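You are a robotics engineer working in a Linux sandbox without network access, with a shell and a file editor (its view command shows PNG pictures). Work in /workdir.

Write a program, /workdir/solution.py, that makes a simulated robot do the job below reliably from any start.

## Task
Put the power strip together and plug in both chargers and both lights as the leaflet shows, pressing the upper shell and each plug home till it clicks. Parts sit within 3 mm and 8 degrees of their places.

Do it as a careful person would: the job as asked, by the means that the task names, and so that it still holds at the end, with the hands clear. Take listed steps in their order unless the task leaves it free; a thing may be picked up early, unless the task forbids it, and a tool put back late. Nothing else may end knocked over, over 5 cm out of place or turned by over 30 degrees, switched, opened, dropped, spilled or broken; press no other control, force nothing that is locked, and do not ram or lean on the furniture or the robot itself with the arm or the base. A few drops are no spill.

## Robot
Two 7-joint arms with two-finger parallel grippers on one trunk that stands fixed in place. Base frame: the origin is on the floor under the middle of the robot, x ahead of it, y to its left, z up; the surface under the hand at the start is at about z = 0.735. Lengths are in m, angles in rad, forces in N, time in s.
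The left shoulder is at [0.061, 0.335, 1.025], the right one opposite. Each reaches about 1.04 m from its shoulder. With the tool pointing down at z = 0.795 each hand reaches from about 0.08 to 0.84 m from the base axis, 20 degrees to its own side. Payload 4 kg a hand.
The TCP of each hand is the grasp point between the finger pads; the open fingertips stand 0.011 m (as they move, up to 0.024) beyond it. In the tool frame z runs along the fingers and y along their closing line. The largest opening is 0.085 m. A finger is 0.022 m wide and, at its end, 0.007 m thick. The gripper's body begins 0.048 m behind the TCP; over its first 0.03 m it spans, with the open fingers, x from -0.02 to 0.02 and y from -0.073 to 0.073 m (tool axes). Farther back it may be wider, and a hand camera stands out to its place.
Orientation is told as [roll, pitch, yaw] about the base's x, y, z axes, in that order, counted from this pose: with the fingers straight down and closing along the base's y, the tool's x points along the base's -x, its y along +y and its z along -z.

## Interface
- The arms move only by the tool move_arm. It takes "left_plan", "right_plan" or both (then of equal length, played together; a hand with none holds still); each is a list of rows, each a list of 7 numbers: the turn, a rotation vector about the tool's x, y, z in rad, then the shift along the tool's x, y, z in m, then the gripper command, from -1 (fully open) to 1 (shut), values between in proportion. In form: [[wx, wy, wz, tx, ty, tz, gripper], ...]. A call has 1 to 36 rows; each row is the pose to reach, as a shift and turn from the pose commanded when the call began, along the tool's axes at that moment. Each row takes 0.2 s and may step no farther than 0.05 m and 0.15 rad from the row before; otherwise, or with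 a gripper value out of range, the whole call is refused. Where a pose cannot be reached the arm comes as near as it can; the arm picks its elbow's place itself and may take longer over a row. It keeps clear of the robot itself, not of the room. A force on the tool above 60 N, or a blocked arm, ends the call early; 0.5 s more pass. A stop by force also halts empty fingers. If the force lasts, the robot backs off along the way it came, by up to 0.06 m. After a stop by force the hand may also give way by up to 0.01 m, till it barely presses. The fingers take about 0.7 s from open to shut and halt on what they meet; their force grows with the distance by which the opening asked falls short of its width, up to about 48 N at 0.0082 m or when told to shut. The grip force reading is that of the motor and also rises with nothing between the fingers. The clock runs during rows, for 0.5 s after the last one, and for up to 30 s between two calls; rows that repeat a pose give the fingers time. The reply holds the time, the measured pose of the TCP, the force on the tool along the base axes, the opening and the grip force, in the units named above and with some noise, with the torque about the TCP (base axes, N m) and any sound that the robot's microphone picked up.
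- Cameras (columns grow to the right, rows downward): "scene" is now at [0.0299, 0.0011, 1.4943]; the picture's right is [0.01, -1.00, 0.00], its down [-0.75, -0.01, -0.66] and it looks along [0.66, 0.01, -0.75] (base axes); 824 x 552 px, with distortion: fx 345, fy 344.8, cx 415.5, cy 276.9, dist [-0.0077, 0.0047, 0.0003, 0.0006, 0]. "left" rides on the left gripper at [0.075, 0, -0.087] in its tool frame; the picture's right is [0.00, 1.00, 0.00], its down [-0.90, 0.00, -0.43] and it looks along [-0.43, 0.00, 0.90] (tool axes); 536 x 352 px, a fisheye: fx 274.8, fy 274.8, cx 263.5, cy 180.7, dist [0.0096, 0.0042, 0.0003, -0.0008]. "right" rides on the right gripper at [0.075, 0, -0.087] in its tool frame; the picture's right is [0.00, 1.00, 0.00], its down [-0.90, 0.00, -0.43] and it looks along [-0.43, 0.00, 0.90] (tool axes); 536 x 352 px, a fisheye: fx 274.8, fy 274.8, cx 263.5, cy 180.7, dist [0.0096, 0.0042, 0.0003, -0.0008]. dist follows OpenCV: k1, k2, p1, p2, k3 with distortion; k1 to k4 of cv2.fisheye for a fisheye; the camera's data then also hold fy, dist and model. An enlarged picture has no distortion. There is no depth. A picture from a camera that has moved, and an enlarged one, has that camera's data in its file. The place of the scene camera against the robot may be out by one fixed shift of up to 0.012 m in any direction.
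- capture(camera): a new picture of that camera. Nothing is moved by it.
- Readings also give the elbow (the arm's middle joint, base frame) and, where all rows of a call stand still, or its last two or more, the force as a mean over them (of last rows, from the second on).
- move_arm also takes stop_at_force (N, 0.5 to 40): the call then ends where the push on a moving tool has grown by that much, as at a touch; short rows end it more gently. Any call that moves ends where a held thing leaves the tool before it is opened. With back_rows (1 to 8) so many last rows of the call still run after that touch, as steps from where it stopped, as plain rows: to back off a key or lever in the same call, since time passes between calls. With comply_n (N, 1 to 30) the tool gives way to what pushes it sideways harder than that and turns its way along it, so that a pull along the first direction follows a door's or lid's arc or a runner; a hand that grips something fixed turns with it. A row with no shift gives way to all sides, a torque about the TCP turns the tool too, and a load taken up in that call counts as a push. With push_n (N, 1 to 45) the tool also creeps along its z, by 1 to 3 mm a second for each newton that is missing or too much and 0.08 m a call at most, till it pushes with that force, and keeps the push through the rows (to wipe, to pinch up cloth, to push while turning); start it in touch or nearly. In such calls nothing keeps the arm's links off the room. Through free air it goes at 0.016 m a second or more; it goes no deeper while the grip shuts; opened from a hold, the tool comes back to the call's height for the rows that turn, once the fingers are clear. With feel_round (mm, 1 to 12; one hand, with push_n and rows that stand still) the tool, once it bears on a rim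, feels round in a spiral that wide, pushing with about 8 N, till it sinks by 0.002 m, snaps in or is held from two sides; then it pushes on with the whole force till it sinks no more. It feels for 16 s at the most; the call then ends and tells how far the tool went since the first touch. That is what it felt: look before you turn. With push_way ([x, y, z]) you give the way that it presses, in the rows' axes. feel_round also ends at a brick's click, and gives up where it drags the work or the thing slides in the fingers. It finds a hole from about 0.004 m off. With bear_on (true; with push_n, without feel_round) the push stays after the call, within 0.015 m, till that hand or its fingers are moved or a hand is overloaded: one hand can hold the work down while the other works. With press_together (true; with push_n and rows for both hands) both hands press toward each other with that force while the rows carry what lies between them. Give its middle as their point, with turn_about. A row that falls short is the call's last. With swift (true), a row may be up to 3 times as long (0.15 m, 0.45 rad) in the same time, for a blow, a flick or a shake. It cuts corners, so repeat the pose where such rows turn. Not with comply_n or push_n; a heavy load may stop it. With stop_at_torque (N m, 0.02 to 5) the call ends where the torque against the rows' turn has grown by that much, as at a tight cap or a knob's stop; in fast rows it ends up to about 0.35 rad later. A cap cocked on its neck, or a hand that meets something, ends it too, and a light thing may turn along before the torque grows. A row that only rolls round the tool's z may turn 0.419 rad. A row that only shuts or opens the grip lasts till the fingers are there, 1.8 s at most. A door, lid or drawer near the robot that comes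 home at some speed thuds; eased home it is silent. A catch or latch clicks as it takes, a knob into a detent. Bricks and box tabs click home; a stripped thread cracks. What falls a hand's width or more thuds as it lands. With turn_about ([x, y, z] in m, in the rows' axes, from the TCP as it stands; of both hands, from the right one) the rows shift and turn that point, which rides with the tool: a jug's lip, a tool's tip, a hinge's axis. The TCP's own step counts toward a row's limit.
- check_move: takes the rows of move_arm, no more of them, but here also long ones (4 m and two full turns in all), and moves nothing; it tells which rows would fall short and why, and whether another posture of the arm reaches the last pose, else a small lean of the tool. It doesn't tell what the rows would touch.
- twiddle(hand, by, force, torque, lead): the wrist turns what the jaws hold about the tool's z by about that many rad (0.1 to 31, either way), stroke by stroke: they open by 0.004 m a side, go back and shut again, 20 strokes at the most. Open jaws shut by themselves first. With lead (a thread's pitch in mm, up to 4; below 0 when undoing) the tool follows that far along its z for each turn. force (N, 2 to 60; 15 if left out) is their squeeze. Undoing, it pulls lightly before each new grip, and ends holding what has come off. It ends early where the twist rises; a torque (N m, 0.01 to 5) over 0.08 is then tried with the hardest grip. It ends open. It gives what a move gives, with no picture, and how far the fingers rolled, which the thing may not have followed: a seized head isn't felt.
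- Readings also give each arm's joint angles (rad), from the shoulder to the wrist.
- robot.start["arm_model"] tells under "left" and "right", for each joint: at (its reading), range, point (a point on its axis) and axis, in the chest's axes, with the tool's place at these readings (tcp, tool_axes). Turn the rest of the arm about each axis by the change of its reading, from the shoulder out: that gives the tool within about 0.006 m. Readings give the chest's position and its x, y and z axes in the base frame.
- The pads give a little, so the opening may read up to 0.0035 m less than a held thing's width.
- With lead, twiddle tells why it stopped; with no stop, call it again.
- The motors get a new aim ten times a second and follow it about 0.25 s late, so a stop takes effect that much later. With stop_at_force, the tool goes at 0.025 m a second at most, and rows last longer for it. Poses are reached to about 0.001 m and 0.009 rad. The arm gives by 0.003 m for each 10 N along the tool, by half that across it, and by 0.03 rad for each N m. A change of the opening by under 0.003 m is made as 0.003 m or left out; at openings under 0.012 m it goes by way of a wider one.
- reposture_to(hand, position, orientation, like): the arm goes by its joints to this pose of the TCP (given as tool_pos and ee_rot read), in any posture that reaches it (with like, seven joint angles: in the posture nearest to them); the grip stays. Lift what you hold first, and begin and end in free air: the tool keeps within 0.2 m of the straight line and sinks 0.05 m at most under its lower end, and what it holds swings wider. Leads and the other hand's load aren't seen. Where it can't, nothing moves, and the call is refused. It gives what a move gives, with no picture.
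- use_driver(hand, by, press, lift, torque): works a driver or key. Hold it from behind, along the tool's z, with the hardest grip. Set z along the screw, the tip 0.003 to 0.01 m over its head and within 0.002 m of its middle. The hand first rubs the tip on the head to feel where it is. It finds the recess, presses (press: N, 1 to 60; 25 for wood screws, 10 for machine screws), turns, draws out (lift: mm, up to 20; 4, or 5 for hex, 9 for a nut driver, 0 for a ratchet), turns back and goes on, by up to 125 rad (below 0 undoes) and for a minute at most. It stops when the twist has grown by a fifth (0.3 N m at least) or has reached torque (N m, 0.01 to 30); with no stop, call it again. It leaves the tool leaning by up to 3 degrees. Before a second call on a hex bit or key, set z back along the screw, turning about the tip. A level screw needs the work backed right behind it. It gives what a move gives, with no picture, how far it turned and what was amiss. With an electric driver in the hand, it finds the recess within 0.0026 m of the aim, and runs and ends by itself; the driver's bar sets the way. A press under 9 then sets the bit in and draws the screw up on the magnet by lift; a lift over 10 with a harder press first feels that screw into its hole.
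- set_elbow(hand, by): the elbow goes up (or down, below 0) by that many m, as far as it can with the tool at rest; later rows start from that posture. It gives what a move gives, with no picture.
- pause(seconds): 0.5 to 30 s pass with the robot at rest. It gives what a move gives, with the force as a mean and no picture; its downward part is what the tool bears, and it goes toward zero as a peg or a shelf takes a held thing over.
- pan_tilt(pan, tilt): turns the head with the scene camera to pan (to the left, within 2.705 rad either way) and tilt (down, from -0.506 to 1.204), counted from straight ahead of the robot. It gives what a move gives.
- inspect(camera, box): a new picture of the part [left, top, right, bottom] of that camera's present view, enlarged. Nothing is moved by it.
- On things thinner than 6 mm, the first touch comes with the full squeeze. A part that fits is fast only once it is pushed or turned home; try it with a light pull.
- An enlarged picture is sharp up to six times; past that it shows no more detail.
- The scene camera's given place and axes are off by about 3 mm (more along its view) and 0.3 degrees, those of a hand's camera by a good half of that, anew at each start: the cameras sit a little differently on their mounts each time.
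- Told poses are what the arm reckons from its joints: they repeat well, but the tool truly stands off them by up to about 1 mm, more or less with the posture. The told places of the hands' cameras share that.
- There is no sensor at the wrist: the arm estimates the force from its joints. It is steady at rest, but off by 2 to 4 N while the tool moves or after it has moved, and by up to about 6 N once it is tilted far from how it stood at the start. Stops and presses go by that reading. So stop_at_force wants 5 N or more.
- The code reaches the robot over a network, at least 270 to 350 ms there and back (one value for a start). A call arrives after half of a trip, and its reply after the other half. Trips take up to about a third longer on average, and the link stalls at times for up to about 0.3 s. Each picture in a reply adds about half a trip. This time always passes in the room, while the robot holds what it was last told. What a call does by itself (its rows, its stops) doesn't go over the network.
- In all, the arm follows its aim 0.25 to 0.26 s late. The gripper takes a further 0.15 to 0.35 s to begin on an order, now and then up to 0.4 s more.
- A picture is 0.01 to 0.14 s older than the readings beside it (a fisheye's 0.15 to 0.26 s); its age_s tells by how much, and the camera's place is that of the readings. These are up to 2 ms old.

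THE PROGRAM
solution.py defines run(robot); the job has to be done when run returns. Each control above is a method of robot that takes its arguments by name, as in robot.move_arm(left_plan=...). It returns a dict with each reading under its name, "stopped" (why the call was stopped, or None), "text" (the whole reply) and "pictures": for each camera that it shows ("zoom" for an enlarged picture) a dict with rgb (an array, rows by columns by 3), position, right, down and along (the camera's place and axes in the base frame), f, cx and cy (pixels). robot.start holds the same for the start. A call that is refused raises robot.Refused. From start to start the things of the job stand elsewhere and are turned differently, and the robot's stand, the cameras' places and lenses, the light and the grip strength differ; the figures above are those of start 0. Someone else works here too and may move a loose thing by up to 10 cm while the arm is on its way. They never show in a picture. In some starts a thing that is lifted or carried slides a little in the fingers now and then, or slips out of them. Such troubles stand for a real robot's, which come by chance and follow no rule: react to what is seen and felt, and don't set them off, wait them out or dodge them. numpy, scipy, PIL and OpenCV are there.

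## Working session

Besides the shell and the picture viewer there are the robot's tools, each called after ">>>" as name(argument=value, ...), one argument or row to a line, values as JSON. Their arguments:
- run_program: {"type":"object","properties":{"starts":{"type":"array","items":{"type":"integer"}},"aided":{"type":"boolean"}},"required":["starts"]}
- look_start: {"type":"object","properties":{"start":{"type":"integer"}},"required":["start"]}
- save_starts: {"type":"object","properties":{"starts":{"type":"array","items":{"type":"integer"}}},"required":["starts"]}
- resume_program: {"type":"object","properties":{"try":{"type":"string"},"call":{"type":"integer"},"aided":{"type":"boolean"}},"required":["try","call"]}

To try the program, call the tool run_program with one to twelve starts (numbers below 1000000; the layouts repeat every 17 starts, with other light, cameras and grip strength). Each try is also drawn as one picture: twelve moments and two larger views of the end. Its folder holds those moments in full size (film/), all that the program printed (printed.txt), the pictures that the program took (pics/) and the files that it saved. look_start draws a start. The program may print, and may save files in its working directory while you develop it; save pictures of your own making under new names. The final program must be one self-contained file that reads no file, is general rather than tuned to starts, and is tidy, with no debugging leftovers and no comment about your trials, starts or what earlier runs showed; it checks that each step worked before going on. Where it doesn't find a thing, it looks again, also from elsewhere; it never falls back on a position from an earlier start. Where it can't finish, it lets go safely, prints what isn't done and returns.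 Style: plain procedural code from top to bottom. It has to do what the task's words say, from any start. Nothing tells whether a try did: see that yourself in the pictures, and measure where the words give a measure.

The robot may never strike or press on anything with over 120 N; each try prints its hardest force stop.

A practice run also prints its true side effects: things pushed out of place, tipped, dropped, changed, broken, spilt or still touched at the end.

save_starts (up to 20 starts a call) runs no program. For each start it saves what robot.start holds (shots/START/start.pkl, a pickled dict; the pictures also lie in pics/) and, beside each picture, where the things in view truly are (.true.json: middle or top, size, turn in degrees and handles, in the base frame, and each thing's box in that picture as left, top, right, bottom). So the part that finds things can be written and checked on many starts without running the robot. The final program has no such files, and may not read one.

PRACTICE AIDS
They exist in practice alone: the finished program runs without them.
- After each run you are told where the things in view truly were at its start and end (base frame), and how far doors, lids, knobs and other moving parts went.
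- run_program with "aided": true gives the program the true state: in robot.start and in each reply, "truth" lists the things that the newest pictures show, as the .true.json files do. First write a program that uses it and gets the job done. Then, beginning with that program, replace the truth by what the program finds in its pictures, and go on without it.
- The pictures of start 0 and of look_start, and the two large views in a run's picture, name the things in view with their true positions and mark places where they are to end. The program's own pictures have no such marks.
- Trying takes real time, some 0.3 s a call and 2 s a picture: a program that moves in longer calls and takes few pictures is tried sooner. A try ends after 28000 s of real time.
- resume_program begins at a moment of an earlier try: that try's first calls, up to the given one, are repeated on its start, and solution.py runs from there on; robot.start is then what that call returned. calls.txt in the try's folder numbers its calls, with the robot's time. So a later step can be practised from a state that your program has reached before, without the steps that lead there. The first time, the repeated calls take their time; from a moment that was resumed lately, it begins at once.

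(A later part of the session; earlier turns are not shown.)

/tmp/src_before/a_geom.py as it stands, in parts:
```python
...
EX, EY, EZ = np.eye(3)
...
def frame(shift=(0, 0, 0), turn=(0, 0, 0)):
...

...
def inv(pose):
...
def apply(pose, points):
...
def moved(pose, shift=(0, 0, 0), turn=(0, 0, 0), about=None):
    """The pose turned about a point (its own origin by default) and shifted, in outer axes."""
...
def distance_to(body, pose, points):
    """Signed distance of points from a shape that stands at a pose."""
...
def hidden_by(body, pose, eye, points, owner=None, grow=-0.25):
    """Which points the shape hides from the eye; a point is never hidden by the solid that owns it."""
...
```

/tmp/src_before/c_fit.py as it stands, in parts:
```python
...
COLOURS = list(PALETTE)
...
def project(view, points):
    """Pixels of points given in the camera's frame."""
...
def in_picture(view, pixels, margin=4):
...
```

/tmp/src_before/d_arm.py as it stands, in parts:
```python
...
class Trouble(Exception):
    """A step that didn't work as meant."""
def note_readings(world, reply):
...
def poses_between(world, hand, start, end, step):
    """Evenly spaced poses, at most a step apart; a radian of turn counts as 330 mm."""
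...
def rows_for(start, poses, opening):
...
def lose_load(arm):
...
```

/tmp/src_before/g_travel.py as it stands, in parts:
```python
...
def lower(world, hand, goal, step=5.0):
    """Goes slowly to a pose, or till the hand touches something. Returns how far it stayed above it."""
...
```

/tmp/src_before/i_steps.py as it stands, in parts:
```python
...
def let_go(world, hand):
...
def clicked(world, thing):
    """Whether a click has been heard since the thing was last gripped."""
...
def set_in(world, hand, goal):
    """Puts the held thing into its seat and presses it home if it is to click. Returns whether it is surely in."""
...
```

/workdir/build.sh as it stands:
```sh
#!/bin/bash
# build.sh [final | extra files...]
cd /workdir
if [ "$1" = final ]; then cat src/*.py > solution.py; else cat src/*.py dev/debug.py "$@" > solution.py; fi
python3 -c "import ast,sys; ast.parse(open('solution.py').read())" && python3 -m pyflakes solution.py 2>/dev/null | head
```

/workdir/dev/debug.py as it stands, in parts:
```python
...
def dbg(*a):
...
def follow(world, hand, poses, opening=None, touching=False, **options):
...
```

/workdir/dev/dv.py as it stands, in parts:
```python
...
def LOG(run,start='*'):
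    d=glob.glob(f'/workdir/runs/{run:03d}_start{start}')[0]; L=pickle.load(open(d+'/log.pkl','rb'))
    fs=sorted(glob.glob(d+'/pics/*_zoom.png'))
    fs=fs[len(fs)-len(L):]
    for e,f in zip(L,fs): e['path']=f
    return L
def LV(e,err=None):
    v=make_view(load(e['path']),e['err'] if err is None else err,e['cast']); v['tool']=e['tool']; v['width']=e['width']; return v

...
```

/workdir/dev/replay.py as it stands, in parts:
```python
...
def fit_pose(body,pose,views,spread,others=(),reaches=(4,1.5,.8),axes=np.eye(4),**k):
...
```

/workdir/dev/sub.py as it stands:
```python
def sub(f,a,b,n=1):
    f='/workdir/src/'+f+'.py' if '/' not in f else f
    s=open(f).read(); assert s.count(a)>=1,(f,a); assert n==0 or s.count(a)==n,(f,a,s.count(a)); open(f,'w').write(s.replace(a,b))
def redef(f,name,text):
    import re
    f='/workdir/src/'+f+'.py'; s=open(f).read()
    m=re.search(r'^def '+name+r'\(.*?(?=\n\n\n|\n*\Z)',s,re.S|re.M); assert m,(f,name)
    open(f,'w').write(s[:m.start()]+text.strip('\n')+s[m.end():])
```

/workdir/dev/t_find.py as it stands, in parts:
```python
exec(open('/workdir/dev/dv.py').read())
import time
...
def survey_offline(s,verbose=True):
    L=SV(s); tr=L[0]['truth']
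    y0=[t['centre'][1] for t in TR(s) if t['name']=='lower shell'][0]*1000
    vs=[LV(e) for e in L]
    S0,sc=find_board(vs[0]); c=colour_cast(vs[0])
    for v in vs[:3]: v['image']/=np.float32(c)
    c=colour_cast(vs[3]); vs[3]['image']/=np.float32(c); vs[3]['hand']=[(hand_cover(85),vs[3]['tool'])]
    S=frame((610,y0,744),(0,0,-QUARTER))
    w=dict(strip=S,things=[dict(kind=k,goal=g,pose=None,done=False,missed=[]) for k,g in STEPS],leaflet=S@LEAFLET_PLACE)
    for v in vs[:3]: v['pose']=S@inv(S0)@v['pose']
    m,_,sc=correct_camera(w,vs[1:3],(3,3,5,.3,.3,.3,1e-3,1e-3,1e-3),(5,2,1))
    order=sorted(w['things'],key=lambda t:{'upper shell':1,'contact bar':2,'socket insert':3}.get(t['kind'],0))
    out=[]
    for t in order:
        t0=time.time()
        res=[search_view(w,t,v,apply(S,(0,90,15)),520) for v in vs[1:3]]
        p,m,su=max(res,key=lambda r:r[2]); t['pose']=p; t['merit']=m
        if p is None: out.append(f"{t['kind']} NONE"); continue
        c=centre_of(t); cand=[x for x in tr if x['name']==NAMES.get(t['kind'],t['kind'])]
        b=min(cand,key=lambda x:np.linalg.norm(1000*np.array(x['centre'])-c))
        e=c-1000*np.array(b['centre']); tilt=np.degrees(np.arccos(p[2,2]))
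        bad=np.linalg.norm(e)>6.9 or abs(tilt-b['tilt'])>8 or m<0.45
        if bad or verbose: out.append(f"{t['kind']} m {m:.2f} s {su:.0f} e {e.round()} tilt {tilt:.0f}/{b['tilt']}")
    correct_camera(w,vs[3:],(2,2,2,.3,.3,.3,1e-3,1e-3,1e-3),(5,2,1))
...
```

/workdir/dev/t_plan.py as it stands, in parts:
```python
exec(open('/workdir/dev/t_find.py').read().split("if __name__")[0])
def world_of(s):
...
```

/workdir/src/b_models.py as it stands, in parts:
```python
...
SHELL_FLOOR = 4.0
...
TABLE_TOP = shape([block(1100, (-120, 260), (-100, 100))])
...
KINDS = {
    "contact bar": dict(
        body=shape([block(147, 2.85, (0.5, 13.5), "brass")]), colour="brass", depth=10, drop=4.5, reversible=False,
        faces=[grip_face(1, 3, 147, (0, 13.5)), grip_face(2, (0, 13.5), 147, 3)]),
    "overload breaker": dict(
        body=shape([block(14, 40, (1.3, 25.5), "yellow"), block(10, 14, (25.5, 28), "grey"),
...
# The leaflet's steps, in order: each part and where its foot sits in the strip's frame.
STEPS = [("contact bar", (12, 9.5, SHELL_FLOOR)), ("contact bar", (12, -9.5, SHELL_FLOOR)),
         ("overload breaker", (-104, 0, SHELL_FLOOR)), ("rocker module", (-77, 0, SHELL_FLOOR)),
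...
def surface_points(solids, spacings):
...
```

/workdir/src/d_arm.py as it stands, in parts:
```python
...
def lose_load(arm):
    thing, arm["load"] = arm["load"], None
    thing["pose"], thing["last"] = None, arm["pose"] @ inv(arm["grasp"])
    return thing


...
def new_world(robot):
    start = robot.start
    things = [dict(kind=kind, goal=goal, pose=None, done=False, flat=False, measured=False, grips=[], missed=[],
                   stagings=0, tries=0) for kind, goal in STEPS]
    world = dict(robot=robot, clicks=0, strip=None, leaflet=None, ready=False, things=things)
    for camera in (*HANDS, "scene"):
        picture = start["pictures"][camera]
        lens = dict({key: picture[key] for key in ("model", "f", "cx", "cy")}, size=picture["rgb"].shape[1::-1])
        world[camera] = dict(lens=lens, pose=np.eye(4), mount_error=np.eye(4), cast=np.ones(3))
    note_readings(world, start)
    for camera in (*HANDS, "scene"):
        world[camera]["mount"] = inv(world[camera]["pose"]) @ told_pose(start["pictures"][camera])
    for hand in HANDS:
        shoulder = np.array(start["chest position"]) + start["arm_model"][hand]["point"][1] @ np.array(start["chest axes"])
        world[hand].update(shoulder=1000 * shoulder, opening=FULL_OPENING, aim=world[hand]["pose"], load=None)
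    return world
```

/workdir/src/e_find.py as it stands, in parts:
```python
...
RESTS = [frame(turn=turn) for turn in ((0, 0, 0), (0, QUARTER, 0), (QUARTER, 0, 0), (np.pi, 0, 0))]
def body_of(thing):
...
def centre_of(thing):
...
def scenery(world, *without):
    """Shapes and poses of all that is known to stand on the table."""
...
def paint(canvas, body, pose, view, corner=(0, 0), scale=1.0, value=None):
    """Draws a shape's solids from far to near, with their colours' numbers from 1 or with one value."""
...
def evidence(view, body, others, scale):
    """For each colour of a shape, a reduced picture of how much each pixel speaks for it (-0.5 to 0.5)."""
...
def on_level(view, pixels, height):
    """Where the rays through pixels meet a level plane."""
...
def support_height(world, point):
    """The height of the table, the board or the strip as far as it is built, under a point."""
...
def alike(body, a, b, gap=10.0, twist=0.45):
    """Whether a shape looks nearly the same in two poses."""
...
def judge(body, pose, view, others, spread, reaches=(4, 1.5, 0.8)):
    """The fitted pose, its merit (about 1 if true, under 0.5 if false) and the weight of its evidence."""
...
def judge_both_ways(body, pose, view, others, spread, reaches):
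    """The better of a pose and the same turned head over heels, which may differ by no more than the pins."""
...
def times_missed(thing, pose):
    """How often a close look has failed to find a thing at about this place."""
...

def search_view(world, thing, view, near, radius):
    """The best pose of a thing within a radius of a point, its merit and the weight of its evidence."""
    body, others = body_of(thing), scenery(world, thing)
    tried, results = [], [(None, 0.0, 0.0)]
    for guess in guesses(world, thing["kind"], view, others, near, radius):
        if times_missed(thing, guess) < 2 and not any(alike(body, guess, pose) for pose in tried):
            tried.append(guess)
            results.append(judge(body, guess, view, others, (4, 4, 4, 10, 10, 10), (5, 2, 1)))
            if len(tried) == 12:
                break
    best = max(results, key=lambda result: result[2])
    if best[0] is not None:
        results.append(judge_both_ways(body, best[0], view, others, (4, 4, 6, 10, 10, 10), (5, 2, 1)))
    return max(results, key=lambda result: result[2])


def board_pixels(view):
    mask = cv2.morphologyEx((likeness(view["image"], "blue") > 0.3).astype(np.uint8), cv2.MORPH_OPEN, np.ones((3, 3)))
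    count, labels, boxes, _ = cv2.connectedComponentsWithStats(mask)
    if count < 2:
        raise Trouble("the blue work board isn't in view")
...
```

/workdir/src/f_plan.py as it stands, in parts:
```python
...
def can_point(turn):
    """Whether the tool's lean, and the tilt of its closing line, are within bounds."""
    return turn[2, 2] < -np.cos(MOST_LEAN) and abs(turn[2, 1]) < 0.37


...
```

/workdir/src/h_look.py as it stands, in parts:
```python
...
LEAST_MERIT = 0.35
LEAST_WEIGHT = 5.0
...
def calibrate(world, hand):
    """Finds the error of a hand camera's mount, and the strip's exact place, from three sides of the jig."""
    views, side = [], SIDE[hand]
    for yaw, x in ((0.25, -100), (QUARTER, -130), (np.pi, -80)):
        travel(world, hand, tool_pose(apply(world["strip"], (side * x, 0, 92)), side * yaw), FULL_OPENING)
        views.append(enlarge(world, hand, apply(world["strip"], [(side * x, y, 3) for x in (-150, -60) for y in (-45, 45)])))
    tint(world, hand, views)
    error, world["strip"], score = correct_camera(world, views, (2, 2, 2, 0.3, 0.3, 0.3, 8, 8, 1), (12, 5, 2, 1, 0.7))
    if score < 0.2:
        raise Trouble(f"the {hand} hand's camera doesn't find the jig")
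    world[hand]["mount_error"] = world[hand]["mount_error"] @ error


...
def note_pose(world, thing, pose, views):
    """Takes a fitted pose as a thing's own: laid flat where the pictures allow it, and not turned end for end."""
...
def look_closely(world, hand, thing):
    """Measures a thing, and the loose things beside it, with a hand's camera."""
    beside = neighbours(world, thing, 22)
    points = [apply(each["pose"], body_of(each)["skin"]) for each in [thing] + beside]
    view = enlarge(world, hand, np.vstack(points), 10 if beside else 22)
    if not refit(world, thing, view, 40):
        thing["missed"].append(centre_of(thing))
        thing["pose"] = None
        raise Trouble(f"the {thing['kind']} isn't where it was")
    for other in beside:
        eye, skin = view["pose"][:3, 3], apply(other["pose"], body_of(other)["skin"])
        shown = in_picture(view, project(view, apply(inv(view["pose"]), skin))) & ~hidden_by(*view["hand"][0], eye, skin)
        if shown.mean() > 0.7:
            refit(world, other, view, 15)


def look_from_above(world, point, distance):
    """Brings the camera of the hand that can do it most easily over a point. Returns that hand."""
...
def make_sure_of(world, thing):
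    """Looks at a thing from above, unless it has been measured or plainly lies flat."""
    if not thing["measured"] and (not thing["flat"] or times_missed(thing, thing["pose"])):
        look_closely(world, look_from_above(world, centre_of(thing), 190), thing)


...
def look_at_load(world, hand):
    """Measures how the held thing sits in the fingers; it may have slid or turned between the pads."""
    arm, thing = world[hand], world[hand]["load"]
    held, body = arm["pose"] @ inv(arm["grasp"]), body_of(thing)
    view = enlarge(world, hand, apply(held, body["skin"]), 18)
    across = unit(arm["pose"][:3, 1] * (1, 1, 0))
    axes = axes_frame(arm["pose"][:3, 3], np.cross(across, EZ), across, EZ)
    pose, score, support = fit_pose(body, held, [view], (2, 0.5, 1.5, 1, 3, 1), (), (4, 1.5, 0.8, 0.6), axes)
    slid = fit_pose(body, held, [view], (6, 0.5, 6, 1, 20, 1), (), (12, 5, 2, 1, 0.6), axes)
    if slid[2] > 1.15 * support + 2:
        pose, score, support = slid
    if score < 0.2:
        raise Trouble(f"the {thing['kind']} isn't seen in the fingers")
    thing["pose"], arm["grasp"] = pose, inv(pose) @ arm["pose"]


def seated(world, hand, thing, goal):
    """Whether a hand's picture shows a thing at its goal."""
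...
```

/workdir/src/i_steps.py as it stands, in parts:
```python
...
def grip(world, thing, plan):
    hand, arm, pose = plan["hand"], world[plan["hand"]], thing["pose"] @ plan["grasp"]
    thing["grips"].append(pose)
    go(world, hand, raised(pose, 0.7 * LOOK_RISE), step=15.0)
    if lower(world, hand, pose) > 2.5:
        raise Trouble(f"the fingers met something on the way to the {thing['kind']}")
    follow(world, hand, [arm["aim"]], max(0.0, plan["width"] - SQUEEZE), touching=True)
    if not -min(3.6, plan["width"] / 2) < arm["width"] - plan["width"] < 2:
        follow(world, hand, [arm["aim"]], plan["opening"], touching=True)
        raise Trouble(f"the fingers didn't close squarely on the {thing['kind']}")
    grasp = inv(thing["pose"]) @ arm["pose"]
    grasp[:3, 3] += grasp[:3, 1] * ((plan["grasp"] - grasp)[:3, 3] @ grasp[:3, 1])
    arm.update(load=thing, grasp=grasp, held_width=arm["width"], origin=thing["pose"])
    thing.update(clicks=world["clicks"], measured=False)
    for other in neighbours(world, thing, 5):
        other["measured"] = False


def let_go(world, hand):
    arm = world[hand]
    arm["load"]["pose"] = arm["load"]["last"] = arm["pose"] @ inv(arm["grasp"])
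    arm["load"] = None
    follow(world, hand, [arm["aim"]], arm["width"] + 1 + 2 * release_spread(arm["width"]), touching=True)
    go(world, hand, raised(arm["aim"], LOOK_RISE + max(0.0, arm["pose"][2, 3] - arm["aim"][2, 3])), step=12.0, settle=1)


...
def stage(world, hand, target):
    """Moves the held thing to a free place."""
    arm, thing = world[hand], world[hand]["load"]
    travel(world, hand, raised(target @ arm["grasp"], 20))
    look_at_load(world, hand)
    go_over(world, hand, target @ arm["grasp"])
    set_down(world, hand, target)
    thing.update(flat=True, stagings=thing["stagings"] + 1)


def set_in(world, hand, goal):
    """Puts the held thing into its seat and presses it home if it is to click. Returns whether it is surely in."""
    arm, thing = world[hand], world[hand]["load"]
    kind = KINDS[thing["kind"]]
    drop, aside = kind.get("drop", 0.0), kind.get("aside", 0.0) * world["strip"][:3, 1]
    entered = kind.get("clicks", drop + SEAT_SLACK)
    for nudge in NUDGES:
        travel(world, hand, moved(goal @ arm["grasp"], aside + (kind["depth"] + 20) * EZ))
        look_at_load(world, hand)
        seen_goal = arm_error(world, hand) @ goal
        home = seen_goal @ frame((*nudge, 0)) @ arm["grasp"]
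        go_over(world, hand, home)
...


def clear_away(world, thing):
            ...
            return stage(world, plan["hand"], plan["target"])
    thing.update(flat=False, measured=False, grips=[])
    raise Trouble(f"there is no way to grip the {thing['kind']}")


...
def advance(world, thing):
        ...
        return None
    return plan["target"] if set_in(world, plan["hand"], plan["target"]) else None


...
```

View /tmp/a.png

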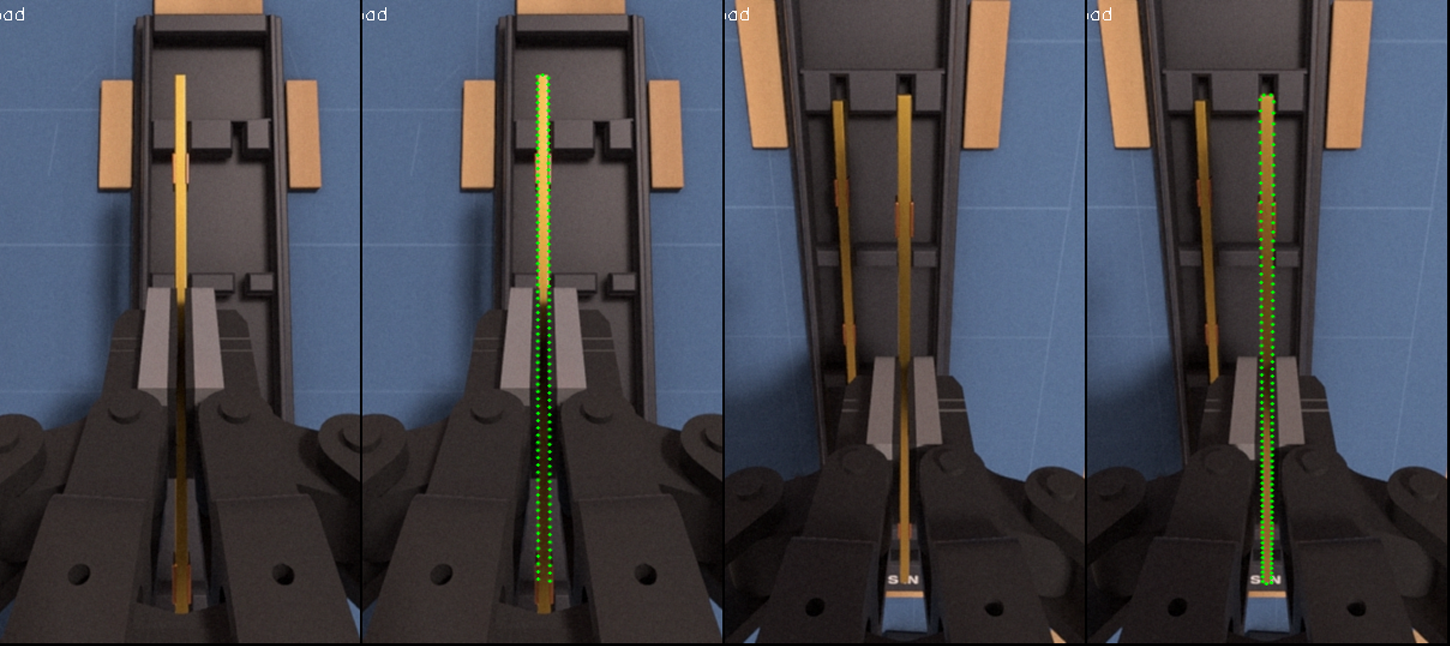

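```bash
cd /workdir && cat > /tmp/e.py <<'EOF'
exec(open('/workdir/dev/sub.py').read())
sub('b_models','''colour="brass", depth=10, drop=4.5, reversible=False,
        faces=[''','''colour="brass", depth=10, drop=4.5, reversible=False,
        slides=(6, 0.5, 0.5, 1, 0.5, 1), faces=[''')
sub('b_models','("contact bar", (12, 9.5, SHELL_FLOOR)), ("contact bar", (12, -9.5, SHELL_FLOOR))','("contact bar", (11.5, 9.5, SHELL_FLOOR)), ("contact bar", (11.5, -9.5, SHELL_FLOOR))')
sub('h_look','''    pose, score, support = fit_pose(body, held, [view], (2, 0.5, 1.5, 1, 3, 1), (), (4, 1.5, 0.8, 0.6), axes)
    slid = fit_pose(body, held, [view], (6, 0.5, 6, 1, 20, 1), (), (12, 5, 2, 1, 0.6), axes)''',
'''    slides = KINDS[thing["kind"]].get("slides", (6, 0.5, 6, 1, 20, 1))
    pose, score, support = fit_pose(body, held, [view], np.minimum(slides, (2, 1, 1.5, 1, 3, 1)), (), (4, 1.5, 0.8, 0.6), axes)
    slid = fit_pose(body, held, [view], slides, (), (12, 5, 2, 1, 0.6), axes)''')
sub('h_look','(12, 5, 2, 1, 0.7))','(12, 5, 2, 2, 1, 1, 0.7, 0.7))')
sub('f_plan','abs(turn[2, 1]) < 0.37','abs(turn[2, 1]) < 0.72')

# search: more attitudes for things that have fallen, the last place as a candidate
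redef('e_find','guesses','''
def attitudes(body, tumbled):
    """The ways in which a shape may lie: on one of its sides or, after a fall, also aslant."""
    size = np.linalg.norm(body["skin"] - body["middle"], axis=1).max()
    rests = RESTS
    if tumbled:
        pitches = np.arange(-3, 4) * min(np.pi / 7, 12 / size)
        rolls = np.arange(7 if body["even"] else 12) * np.pi / 6
        rests = [frame(turn=pitch * EY) @ frame(turn=roll * EX) for pitch in pitches for roll in rolls]
    for rest in rests:
        rise = np.ptp(apply(rest, body["skin"])[:, 2]) / 2
        span = np.pi if body["even"] and abs(rest[2, 2]) > 0.999 else 2 * np.pi
        if rise < 42:
            for yaw in np.arange(0, span, span / np.ceil(span * size / (10 if tumbled else 6))):
                yield frame(rise * EZ, yaw * EZ) @ rest @ frame(-body["middle"])


def blobs(world, view, mask, scale, near, reach):
    """The middles and boxes of the largest patches in a reduced mask that lie on the table near a point."""
    rows, columns = np.nonzero(mask)
    spots = on_level(view, (np.c_[columns, rows] + 0.5) / scale - 0.5, near[2])
    mask = mask.astype(np.uint8)
    mask[rows, columns] = (np.linalg.norm(spots - near, axis=1) < reach) & (distance_to(TABLE_TOP, world["strip"], spots) < 0)
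    _, _, boxes, centres = cv2.connectedComponentsWithStats(cv2.morphologyEx(mask, cv2.MORPH_OPEN, np.ones((3, 3))))
    least = max(0.15 * boxes[1:, 4].max(initial=0), 30 * (scale * view["f"] / np.linalg.norm(near - view["pose"][:3, 3])) ** 2)
    return [((centres[blob] + 0.5) / scale - 0.5, boxes[blob, :4])
            for blob in 1 + np.argsort(-boxes[1:, 4])[:5] if boxes[blob, 4] >= least]


def guesses(world, kind, view, others, near, radius, tumbled):
    """Likely resting poses of a kind of part in a picture, from its colours alone; the best first."""
    body = KINDS[kind]["body"]
    size = np.linalg.norm(body["skin"] - body["middle"], axis=1).max()
    per_mm = view["f"] / np.linalg.norm(near - view["pose"][:3, 3])
    scale = min(1.0, (0.9 if size < 100 else 0.5) / per_mm)
    layers = evidence(view, body, others, scale)
    telling = np.max(list(layers.values()), 0) if tumbled else layers[COLOURS.index(KINDS[kind]["colour"]) + 1]
    pad = int(2.6 * size * per_mm * scale)
    layers = {number: np.pad(layer, pad, constant_values=-0.1) for number, layer in layers.items()}
    found, poses = [], list(attitudes(body, tumbled))
    for (pixel, box), pose in itertools.product(blobs(world, view, telling > 0, scale, near, radius + size), poses):
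        rise, level = apply(pose, body["middle"])[2], world["strip"][2, 3]
        for _ in range(2):
            level = support_height(world, on_level(view, pixel, level + rise)[0])
        pose = moved(pose, on_level(view, pixel, level + rise)[0] - rise * EZ)
        pixels = project(view, apply(inv(view["pose"]) @ pose, body["skin"]))
        corner = pixels.min(0) - 2 / scale
        extent = np.minimum(np.ptp(pixels, axis=0) * scale + 5, pad).astype(int)
        stamp = paint(np.zeros(extent[::-1], np.uint8), body, pose, view, corner, scale)
        low, high = box[:2] + pad - extent * 3 // 4, box[:2] + box[2:] + pad + extent * 3 // 4 + 1
        votes = sum(cv2.matchTemplate(layer[low[1]:high[1], low[0]:high[0]], (stamp == colour).astype(np.float32), cv2.TM_CCORR)
                    for colour, layer in layers.items())
        _, best, _, place = cv2.minMaxLoc(votes)
        shift = (place + low - pad) / scale - corner
        found.append((best, moved(pose, np.diff(on_level(view, [pixel, pixel + shift], level + rise), axis=0)[0])))
    return [pose for best, pose in sorted(found, key=lambda item: -item[0]) if best > 0]
''')
redef('e_find','search_view','''
def search_view(world, thing, view, near, radius):
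    """The best pose of a thing within a radius of a point, its merit and the weight of its evidence."""
    body, others = body_of(thing), scenery(world, thing)
    results = [(None, 0.0, 0.0)]
    for tumbled, most in ((False, 12), (True, 24)):
        tried = []
        for guess in guesses(world, thing["kind"], view, others, near, radius, tumbled):
            if times_missed(thing, guess) < 2 and not any(alike(body, guess, pose) for pose in tried):
                tried.append(guess)
                results.append(judge(body, guess, view, others, (4, 4, 4, 10, 10, 10), (5, 2, 1)))
            if len(tried) == most:
                break
        best = max(results, key=lambda result: result[2])
        if best[0] is not None:
            results.append(judge_both_ways(body, best[0], view, others, (4, 4, 6, 10, 10, 10), (5, 2, 1)))
        if not thing["fallen"]:
            break
    return max(results, key=lambda result: result[2])
''')
sub('d_arm','''    thing["pose"], thing["last"] = None, arm["pose"] @ inv(arm["grasp"])''','''    thing.update(pose=None, last=arm["pose"] @ inv(arm["grasp"]), fallen=True)''')
sub('d_arm','flat=False, measured=False, grips=[], missed=[],\n                   stagings','flat=False, measured=False, fallen=False,\n                   grips=[], missed=[], stagings')
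redef('h_look','refit','''
def share_shown(thing, pose, view):
    """How much of a thing at a pose lies in a hand's picture, and how much of it the hand leaves in sight."""
    points = apply(pose, surface_points(body_of(thing)["solids"], [8] * 9))
    inside = in_picture(view, project(view, apply(inv(view["pose"]), points)))
    return inside.mean(), (inside & ~hidden_by(*view["hand"][0], view["pose"][:3, 3], points)).mean()


def refit(world, thing, view, radius):
    """Measures a thing in a close picture, where it was or near there. Returns whether it is seen."""
    body, others = body_of(thing), scenery(world, thing)
    pose, merit, weight = judge_both_ways(body, thing["pose"], view, others, (3, 3, 3, 8, 8, 8), (6, 2.5, 1, 0.8))
    if merit < 0.6 or not thing["flat"] or not alike(body, pose, thing["pose"], 5, 0.2):
        rival = search_view(world, thing, view, centre_of(thing), radius)
        if rival[2] > 1.15 * max(weight, 0):
            pose, merit, weight = rival
    seen = merit > LEAST_MERIT and weight > LEAST_WEIGHT and (
        alike(body, pose, thing["pose"], 15, 0.5) or share_shown(thing, pose, view)[0] > 0.95)
    if seen:
        note_pose(world, thing, pose, [view])
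        thing.update(measured=True, missed=[])
    return seen
''')
sub('h_look','''        eye, skin = view["pose"][:3, 3], apply(other["pose"], body_of(other)["skin"])
        shown = in_picture(view, project(view, apply(inv(view["pose"]), skin))) & ~hidden_by(*view["hand"][0], eye, skin)
        if shown.mean() > 0.7:''','''        if share_shown(other, other["pose"], view)[1] > 0.7:''')
sub('h_look','''        thing["pose"] = None
        raise Trouble(f"the {thing['kind']} isn't where it was")''','''        thing.update(pose=None, fallen=thing["fallen"] or len(thing["missed"]) > 1)
        raise Trouble(f"the {thing['kind']} isn't where it was")''')
sub('h_look','''        look_closely(world, look_from_above(world, centre_of(thing), 190), thing)''','''        distance = max(190, 1.1 * np.ptp(body_of(thing)["skin"][:, 0]))
        look_closely(world, look_from_above(world, centre_of(thing), distance), thing)''')
sub('h_look','''    if not thing["measured"] and (not thing["flat"] or times_missed(thing, thing["pose"])):''','''    if not thing["measured"] and (thing["fallen"] or not thing["flat"] or times_missed(thing, thing["pose"])):''')
sub('i_steps','''    thing.update(flat=False, measured=False, grips=[])
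''','''    thing.update(pose=None, fallen=True, grips=[])
''')
sub('i_steps','''        follow(world, hand, [arm["aim"]], plan["opening"], touching=True)
        raise''','''        follow(world, hand, [arm["aim"]], plan["opening"], touching=True)
        thing.update(measured=False, fallen=True)
        raise''')
sub('i_steps','''    if lower(world, hand, pose) > 2.5:
        raise''','''    if lower(world, hand, pose) > 2.5:
        thing.update(measured=False, flat=False)
        raise''')
sub('i_steps','thing.update(flat=True, stagings=thing["stagings"] + 1)','thing.update(flat=True, fallen=False, stagings=thing["stagings"] + 1)')
sub('/workdir/dev/t_find.py',"done=False,missed=[])","done=False,missed=[],fallen=False)")
sub('/workdir/dev/dv.py',"    for e,f in zip(L,fs): e['path']=f\n","    for e,f in zip(L,fs):\n        e['path']=f\n        for t in e.get('state',{}).get('things',[]): t.setdefault('fallen',False)\n")
EOF
python3 /tmp/e.py
cat > dev/inject.py <<'EOF'

# ---- practice only: drops parts on the way ----
_DROP_KINDS = set(KINDS) - {"contact bar"}
_DROP_SHARE = 0.55
_dice = []
_go = go
def go(world, hand, goal, **options):
    arm = world[hand]; t = arm["load"]
    if not _dice: _dice.append(np.random.default_rng(int(world["robot"].start["pictures"]["scene"]["rgb"].sum())))
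    if t and options.get("step") == 32.0 and t["kind"] in _DROP_KINDS and not t.get("injected"):
        t["injected"] = True
        if _dice[0].random() < _DROP_SHARE:
            poses = poses_between(world, hand, arm["aim"], goal, 32.0) + [goal] * 3
            k = min(33, int(_dice[0].integers(0, len(poses) - 3)))
            rows = rows_for(arm["aim"], poses[:k], arm["opening"]) + rows_for(arm["aim"], poses[k:k + 3], arm["width"] + 10)
            note_readings(world, world["robot"].move_arm(**{hand + "_plan": rows}))
            arm.update(aim=arm["pose"], opening=arm["width"])
            dbg("INJECT", t["kind"], "%d/%d" % (k, len(poses) - 3), arm["pose"][:3, 3].round())
            raise Trouble(f"the {lose_load(arm)['kind']} was dropped for practice")
    return _go(world, hand, goal, **options)
MOST_TRIES = 8
EOF
./build.sh dev/inject.py; python3 dev/replay.py look_closely 17:26:45,46,47 14:6:48 17:27:31; time python3 dev/t_find.py q 0 1 14
```

```text
17:26:45 upper shell err [-81.3 -11.8 -19.4] tilt 180/0 True 18 fits 1.5s
17:26:46 TROUBLE the upper shell isn't where it was ['d[ 0.3  1.1 -2.4] r[-2  2  3] 0.03/-130', 'd[-0.8  1.1  1. ] r[-1  0  1] 0.02/-177', 'd[-0.4 -1.2  1.2] r[0 0 0] 0.43/149']
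17:26:47 upper shell err [22.7 0.6 0. ] tilt 0/0 True 4 fits 0.3s
14:6:48 green charger err [0. -0.6 0. ] tilt 90/90 True 4 fits 0.2s
17:27:31 TROUBLE the socket insert isn't where it was ['d[-5.2 -0.1  1. ] r[ 0 -3  1] 0.02/-52', 'd[-5.5 -0.2  0.9] r[ 0 -2  0] 0.04/-44', 'd[-0.  -1.3  1.3] r[ 1  0 -2] 0.35/77']
0 cam 0.53 pink charger m 1.01 s 67 e [ 7. -3. -8.] tilt 75/76 | TOP pink charger m 0.97 s 65 e [ 4. -2. -7.] tilt 78/76
1 cam 0.55 TOP green charger m 0.57 s 13 e [  2. -11.  -0.] tilt 94/90
14 cam 0.55 pink charger m 0.89 s 48 e [ 7. -2. -7.] tilt 101/101 | TOP pink charger m 0.91 s 47 e [ 4.  0. -5.] tilt 99/101 | TOP socket insert m 0.94 s 24 e [ 5. -1.  8.] tilt 98/0
real	0m44.301s
user	0m43.930s
sys	0m0.463s
```

```bash
cd /workdir && cat > /tmp/e.py <<'EOF'
exec(open('/workdir/dev/sub.py').read())
sub('h_look','''        alike(body, pose, thing["pose"], 15, 0.5) or share_shown(thing, pose, view)[0] > 0.95)''','''        alike(body, pose, thing["pose"], 15, 0.5)
        or alike(body, pose, thing["pose"], radius, np.inf) and share_shown(thing, pose, view)[0] > 0.95)''')
sub('i_steps','''            let_go(world, hand)
            thing["flat"] = False
            return clicked(world, thing) if "clicks" in kind else seated(world, hand, thing, seen_goal)
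''','''            let_go(world, hand)
            if clicked(world, thing) if "clicks" in kind else seated(world, hand, thing, seen_goal):
                return
            thing.update(flat=False, fallen=True)
            raise Trouble(f"the {thing['kind']} isn't home")
''')
sub('i_steps','''presses it home if it is to click. Returns whether it is surely in."""''','''presses it home if it is to click."""''')
sub('i_steps','''    return plan["target"] if set_in(world, plan["hand"], plan["target"]) else None''','''    set_in(world, plan["hand"], plan["target"])
    return plan["target"]''')
EOF
python3 /tmp/e.py; ./build.sh dev/inject.py; python3 dev/replay.py look_closely 17:26:45,46 17:27:31,32
```

```text
17:26:45 TROUBLE the upper shell isn't where it was ['d[ 0.1 -3.   0.6] r[1 0 0] 0.01/-160', 'd[ 0.1 -6.2  1.6] r[ 0 -1  0] 0.13/-38', 'd[-0.5  2.8  0.6] r[ 3 -2  0] 0.15/-0']
17:26:46 TROUBLE the upper shell isn't where it was ['d[ 0.3  1.1 -2.4] r[-2  2  3] 0.03/-130', 'd[-0.8  1.1  1. ] r[-1  0  1] 0.02/-177', 'd[-0.4 -1.2  1.2] r[0 0 0] 0.43/149']
17:27:31 TROUBLE the socket insert isn't where it was ['d[-5.2 -0.1  1. ] r[ 0 -3  1] 0.02/-52', 'd[-5.5 -0.2  0.9] r[ 0 -2  0] 0.04/-44', 'd[-0.  -1.3  1.3] r[ 1  0 -2] 0.35/77']
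17:27:32 socket insert err [0.1 0.6 0.5] tilt 0/0 True 4 fits 0.2s
```

>>> run_program(
  starts=[34,35,36,37,38,39],
  aided=true,
)

```text
start 34: the program ran to its end; ended at 803 s after 350 calls; force stops 0; side effects: none; picture: runs/018_start34/film.png
truly, at the start (base frame, m): brass contact bar middle [0.715, 0.005, 0.751], turned -90.0 degrees; brass contact bar middle [0.775, 0.005, 0.751], turned -90.0 degrees; overload breaker middle [0.58, 0.245, 0.76], turned -84.0 degrees; rocker module middle [0.59, 0.18, 0.761], turned -95.0 degrees; charging module middle [0.67, 0.235, 0.759], turned -86.0 degrees; socket insert middle [0.76, 0.23, 0.759], turned -87.0 degrees; socket insert middle [0.75, 0.15, 0.759], turned -96.0 degrees; socket insert middle [0.61, -0.225, 0.759], turned -82.0 degrees; upper shell middle [0.67, 0.315, 0.759], turned 0.0 degrees; green travel charger middle [0.685, -0.337, 0.756], turned -138.0 degrees; pink travel charger middle [0.773, -0.396, 0.752], turned -90.0 degrees; orange night light middle [0.625, -0.3, 0.759], turned -82.0 degrees; purple stick lamp middle [0.75, -0.145, 0.777], turned -90.0 degrees; lower shell middle [0.61, -0.01, 0.75], turned -90.0 degrees; blue work board middle [0.67, -0.01, 0.748], turned -90.0 degrees; teal pyjama shorts middle [0.735, 0.07, 0.635], its own corners (two of the hem, then the upper outer ends) [[0.497, 0.387, 0.639], [0.497, -0.248, 0.639], [0.977, -0.129, 0.639], [0.976, 0.264, 0.644]], the middle of its top edge [0.977, 0.07, 0.635], 100% lying open
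truly, at the end (base frame, m): brass contact bar middle [0.602, -0.021, 0.755], turned -90.0 degrees; brass contact bar middle [0.621, -0.021, 0.755], turned -90.0 degrees; overload breaker middle [0.612, 0.095, 0.764], turned -89.0 degrees; rocker module middle [0.612, 0.069, 0.765], turned -90.0 degrees; charging module middle [0.611, -0.117, 0.763], turned -90.0 degrees; socket insert middle [0.611, 0.027, 0.763], turned -90.0 degrees; socket insert middle [0.612, -0.021, 0.763], turned -90.0 degrees; socket insert middle [0.612, -0.069, 0.763], turned -91.0 degrees; upper shell middle [0.612, -0.009, 0.765], turned -90.0 degrees; green travel charger middle [0.686, -0.337, 0.756], turned -29.0 degrees; pink travel charger middle [0.773, -0.397, 0.752], turned -90.0 degrees; orange night light middle [0.626, -0.299, 0.759], turned -82.0 degrees; purple stick lamp middle [0.751, -0.145, 0.777], turned -90.0 degrees
Trouble: the overload breaker was dropped for practice
Trouble: the rocker module was dropped for practice
Trouble: the charging module was dropped for practice
Trouble: the socket insert was dropped for practice
Trouble: the socket insert isn't where it was
Trouble: the socket insert was dropped for practice
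Trouble: the upper shell isn't home
Trouble: the right hand was stopped: stopped in row 3 (right hand): the held thing left the tool; the commanded pose is now the measured one
Trouble: the right hand was stopped: stopped in row 3 (right hand): the held thing left the tool; the commanded pose is now the measured one
Trouble: the right hand was stopped: stopped in row 3 (right hand): the held thing left the tool; the commanded pose is now the measured one
Trouble: the upper shell doesn't click
Trouble: the right hand was stopped: stopped in row 3 (right hand): the held thing left the tool; the commanded pose is now the measured one
Trouble: the upper shell doesn't click
Trouble: the upper shell doesn't click
Not done: upper shell, green charger, pink charger, night light, stick lamp.

start 35: the program ran to its end; ended at 897 s after 397 calls; force stops 0; side effects: none; picture: runs/018_start35/film.png
truly, at the start (base frame, m): brass contact bar middle [0.715, 0.155, 0.751], turned -90.0 degrees; brass contact bar middle [0.775, 0.155, 0.751], turned -90.0 degrees; overload breaker middle [0.58, 0.395, 0.76], turned -84.0 degrees; rocker module middle [0.59, 0.33, 0.761], turned -95.0 degrees; charging module middle [0.67, 0.385, 0.759], turned -86.0 degrees; socket insert middle [0.76, 0.38, 0.759], turned -87.0 degrees; socket insert middle [0.75, 0.3, 0.759], turned -96.0 degrees; socket insert middle [0.603, -0.155, 0.759], turned 118.0 degrees; upper shell middle [0.67, 0.465, 0.759], turned 0.0 degrees; green travel charger middle [0.78, -0.273, 0.747], turned 8.0 degrees; pink travel charger middle [0.74, -0.223, 0.756], turned -96.0 degrees; orange night light middle [0.798, -0.137, 0.759], turned -123.0 degrees; purple stick lamp middle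 [0.75, 0.005, 0.777], turned -90.0 degrees; lower shell middle [0.61, 0.14, 0.75], turned -90.0 degrees; blue work board middle [0.67, 0.14, 0.748], turned -90.0 degrees
truly, at the end (base frame, m): brass contact bar middle [0.599, 0.127, 0.755], turned -90.0 degrees; brass contact bar middle [0.619, 0.127, 0.755], turned -90.0 degrees; overload breaker middle [0.609, 0.244, 0.764], turned -90.0 degrees; rocker module middle [0.61, 0.217, 0.765], turned 90.0 degrees; charging module middle [0.609, 0.032, 0.763], turned -90.0 degrees; socket insert middle [0.61, 0.176, 0.763], turned -90.0 degrees; socket insert middle [0.61, 0.127, 0.763], turned -90.0 degrees; socket insert middle [0.61, 0.08, 0.763], turned 90.0 degrees; upper shell middle [0.609, 0.14, 0.763], turned -90.0 degrees; green travel charger middle [0.611, 0.176, 0.79], turned 90.0 degrees; pink travel charger middle [0.61, 0.128, 0.791], turned -90.0 degrees; orange night light middle [0.611, 0.08, 0.793], turned -90.0 degrees; purple stick lamp middle [0.609, 0.032, 0.798], turned -90.0 degrees
Trouble: the overload breaker was dropped for practice
Trouble: the rocker module was dropped for practice
Trouble: the socket insert was dropped for practice
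Trouble: the upper shell was dropped for practice
Trouble: the green charger was dropped for practice
Trouble: the pink charger was dropped for practice
Trouble: the night light was dropped for practice
Trouble: the night light isn't seen in the fingers
Trouble: the fingers didn't close squarely on the night light
The power strip is together and all four plugs have clicked home.

start 36: the program ran to its end; ended at 902 s after 410 calls; force stops 0; side effects: none; picture: runs/018_start36/film.png
truly, at the start (base frame, m): brass contact bar middle [0.715, 0.055, 0.751], turned -90.0 degrees; brass contact bar middle [0.775, 0.055, 0.751], turned -90.0 degrees; overload breaker middle [0.58, 0.295, 0.76], turned -84.0 degrees; rocker module middle [0.59, 0.23, 0.761], turned -95.0 degrees; charging module middle [0.67, 0.285, 0.759], turned -86.0 degrees; socket insert middle [0.76, 0.28, 0.759], turned -87.0 degrees; socket insert middle [0.75, 0.2, 0.759], turned -96.0 degrees; socket insert middle [0.628, -0.292, 0.759], turned 28.0 degrees; upper shell middle [0.67, 0.365, 0.759], turned 0.0 degrees; green travel charger middle [0.877, -0.3, 0.747], turned -65.0 degrees; pink travel charger middle [0.802, -0.352, 0.747], turned -39.0 degrees; orange night light middle [0.549, -0.25, 0.759], turned 118.0 degrees; purple stick lamp middle [0.75, -0.095, 0.777], turned -90.0 degrees; lower shell middle [0.61, 0.04, 0.75], turned -90.0 degrees; blue work board middle [0.67, 0.04, 0.748], turned -90.0 degrees
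truly, at the end (base frame, m): brass contact bar middle [0.601, 0.027, 0.755], turned -90.0 degrees; brass contact bar middle [0.619, 0.028, 0.755], turned -90.0 degrees; overload breaker middle [0.61, 0.143, 0.764], turned -90.0 degrees; rocker module middle [0.61, 0.116, 0.765], turned -90.0 degrees; charging module middle [0.61, -0.069, 0.763], turned 90.0 degrees; socket insert middle [0.611, 0.075, 0.763], turned 90.0 degrees; socket insert middle [0.611, 0.027, 0.763], turned -90.0 degrees; socket insert middle [0.61, -0.021, 0.763], turned 90.0 degrees; upper shell middle [0.61, 0.039, 0.763], turned -90.0 degrees; green travel charger middle [0.611, 0.075, 0.791], turned 90.0 degrees; pink travel charger middle [0.61, 0.027, 0.791], turned -90.0 degrees; orange night light middle [0.611, -0.021, 0.793], turned 90.0 degrees; purple stick lamp middle [0.61, -0.069, 0.798], turned -90.0 degrees
Trouble: the overload breaker was dropped for practice
Trouble: the charging module was dropped for practice
Trouble: the socket insert was dropped for practice
Trouble: the socket insert isn't home
Trouble: the socket insert was dropped for practice
Trouble: the green charger was dropped for practice
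Trouble: the pink charger was dropped for practice
Trouble: the night light was dropped for practice
Trouble: the stick lamp was dropped for practice
The power strip is together and all four plugs have clicked home.

start 37: the program ran to its end; ended at 886 s after 375 calls; force stops 0; side effects: none; picture: runs/018_start37/film.png
truly, at the start (base frame, m): brass contact bar middle [0.715, 0.105, 0.751], turned -90.0 degrees; brass contact bar middle [0.775, 0.105, 0.751], turned -90.0 degrees; overload breaker middle [0.58, 0.345, 0.76], turned -84.0 degrees; rocker module middle [0.59, 0.28, 0.761], turned -95.0 degrees; charging module middle [0.67, 0.335, 0.759], turned -86.0 degrees; socket insert middle [0.76, 0.33, 0.759], turned -87.0 degrees; socket insert middle [0.75, 0.25, 0.759], turned -96.0 degrees; socket insert middle [0.823, -0.227, 0.754], turned -57.0 degrees; upper shell middle [0.67, 0.415, 0.759], turned 0.0 degrees; green travel charger middle [0.75, -0.17, 0.773], turned -90.0 degrees; pink travel charger middle [0.597, -0.23, 0.756], turned 33.0 degrees; orange night light middle [0.686, -0.254, 0.759], turned -31.0 degrees; purple stick lamp middle [0.75, -0.045, 0.777], turned -90.0 degrees; lower shell middle [0.61, 0.09, 0.75], turned -90.0 degrees; blue work board middle [0.67, 0.09, 0.748], turned -90.0 degrees
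truly, at the end (base frame, m): brass contact bar middle [0.6, 0.077, 0.755], turned -90.0 degrees; brass contact bar middle [0.619, 0.076, 0.755], turned -90.0 degrees; overload breaker middle [0.61, 0.194, 0.764], turned -90.0 degrees; rocker module middle [0.609, 0.168, 0.765], turned -90.0 degrees; charging module middle [0.609, -0.018, 0.763], turned -90.0 degrees; socket insert middle [0.61, 0.127, 0.763], turned 90.0 degrees; socket insert middle [0.61, 0.079, 0.763], turned -90.0 degrees; socket insert middle [0.61, 0.031, 0.763], turned 90.0 degrees; upper shell middle [0.61, 0.09, 0.763], turned -90.0 degrees; green travel charger middle [0.611, 0.126, 0.791], turned -90.0 degrees; pink travel charger middle [0.611, 0.078, 0.791], turned -90.0 degrees; orange night light middle [0.611, 0.03, 0.793], turned 90.0 degrees; purple stick lamp middle [0.61, -0.018, 0.797], turned -89.0 degrees
Trouble: the overload breaker was dropped for practice
Trouble: the rocker module was dropped for practice
Trouble: the socket insert was dropped for practice
Trouble: the socket insert was dropped for practice
Trouble: the night light was dropped for practice
The power strip is together and all four plugs have clicked home.

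start 38: the program ran to its end; ended at 875 s after 405 calls; force stops 0; side effects: none; picture: runs/018_start38/film.png
truly, at the start (base frame, m): brass contact bar middle [0.715, 0.155, 0.751], turned -90.0 degrees; brass contact bar middle [0.775, 0.155, 0.751], turned -90.0 degrees; overload breaker middle [0.58, 0.395, 0.76], turned -84.0 degrees; rocker module middle [0.59, 0.33, 0.761], turned -95.0 degrees; charging module middle [0.67, 0.385, 0.759], turned -86.0 degrees; socket insert middle [0.76, 0.38, 0.759], turned -87.0 degrees; socket insert middle [0.75, 0.3, 0.759], turned -96.0 degrees; socket insert middle [0.61, -0.075, 0.759], turned -82.0 degrees; upper shell middle [0.67, 0.465, 0.759], turned 0.0 degrees; green travel charger middle [0.775, -0.256, 0.75], turned -90.0 degrees; pink travel charger middle [0.837, -0.192, 0.753], turned 0.0 degrees; orange night light middle [0.622, -0.161, 0.759], turned -28.0 degrees; purple stick lamp middle [0.75, 0.005, 0.777], turned -90.0 degrees; lower shell middle [0.61, 0.14, 0.75], turned -90.0 degrees; blue work board middle [0.67, 0.14, 0.748], turned -90.0 degrees; teal pyjama shorts middle [0.737, 0.216, 0.635], its own corners (two of the hem, then the upper outer ends) [[0.498, 0.533, 0.639], [0.499, -0.101, 0.639], [0.979, 0.018, 0.639], [0.978, 0.411, 0.644]], the middle of its top edge [0.979, 0.217, 0.635], 100% lying open
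truly, at the end (base frame, m): brass contact bar middle [0.599, 0.128, 0.755], turned -90.0 degrees; brass contact bar middle [0.619, 0.128, 0.755], turned -90.0 degrees; overload breaker middle [0.61, 0.244, 0.764], turned -90.0 degrees; rocker module middle [0.61, 0.218, 0.765], turned -90.0 degrees; charging module middle [0.609, 0.032, 0.763], turned -90.0 degrees; socket insert middle [0.61, 0.177, 0.763], turned -90.0 degrees; socket insert middle [0.61, 0.128, 0.763], turned -90.0 degrees; socket insert middle [0.61, 0.08, 0.763], turned -90.0 degrees; upper shell middle [0.61, 0.14, 0.763], turned -90.0 degrees; green travel charger middle [0.611, 0.176, 0.791], turned 90.0 degrees; pink travel charger middle [0.611, 0.128, 0.791], turned -90.0 degrees; orange night light middle [0.611, 0.08, 0.792], turned -90.0 degrees; purple stick lamp middle [0.609, 0.032, 0.798], turned -90.0 degrees
Trouble: the rocker module was dropped for practice
Trouble: the charging module was dropped for practice
Trouble: the socket insert was dropped for practice
Trouble: the green charger was dropped for practice
Trouble: the pink charger was dropped for practice
Trouble: the night light was dropped for practice
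The power strip is together and all four plugs have clicked home.

start 39: the program ran to its end; ended at 702 s after 332 calls; force stops 0; side effects: none; picture: runs/018_start39/film.png
truly, at the start (base frame, m): brass contact bar middle [0.715, 0.055, 0.751], turned -90.0 degrees; brass contact bar middle [0.775, 0.055, 0.751], turned -90.0 degrees; overload breaker middle [0.58, 0.295, 0.76], turned -84.0 degrees; rocker module middle [0.59, 0.23, 0.761], turned -95.0 degrees; charging module middle [0.67, 0.285, 0.759], turned -86.0 degrees; socket insert middle [0.76, 0.28, 0.759], turned -87.0 degrees; socket insert middle [0.75, 0.2, 0.759], turned -96.0 degrees; socket insert middle [0.579, -0.259, 0.759], turned -12.0 degrees; upper shell middle [0.67, 0.365, 0.759], turned 0.0 degrees; green travel charger middle [0.65, -0.246, 0.756], turned -71.0 degrees; pink travel charger middle [0.861, -0.217, 0.747], turned -86.0 degrees; orange night light middle [0.733, -0.246, 0.775], turned 42.0 degrees; purple stick lamp middle [0.75, -0.095, 0.777], turned -90.0 degrees; lower shell middle [0.61, 0.04, 0.75], turned -90.0 degrees; blue work board middle [0.67, 0.04, 0.748], turned -90.0 degrees
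truly, at the end (base frame, m): brass contact bar middle [0.6, 0.028, 0.755], turned -90.0 degrees; brass contact bar middle [0.62, 0.027, 0.755], turned -90.0 degrees; overload breaker middle [0.61, 0.144, 0.764], turned -90.0 degrees; rocker module middle [0.61, 0.117, 0.765], turned -90.0 degrees; charging module middle [0.609, -0.068, 0.763], turned -90.0 degrees; socket insert middle [0.61, 0.076, 0.763], turned -90.0 degrees; socket insert middle [0.61, 0.028, 0.763], turned -90.0 degrees; socket insert middle [0.61, -0.02, 0.763], turned 90.0 degrees; upper shell middle [0.61, 0.04, 0.763], turned -90.0 degrees; green travel charger middle [0.61, 0.076, 0.791], turned 90.0 degrees; pink travel charger middle [0.611, 0.028, 0.791], turned -90.0 degrees; orange night light middle [0.611, -0.02, 0.793], turned 90.0 degrees; purple stick lamp middle [0.609, -0.068, 0.797], turned -90.0 degrees
Trouble: the rocker module was dropped for practice
Trouble: the socket insert was dropped for practice
Trouble: the green charger was dropped for practice
The power strip is together and all four plugs have clicked home.
```

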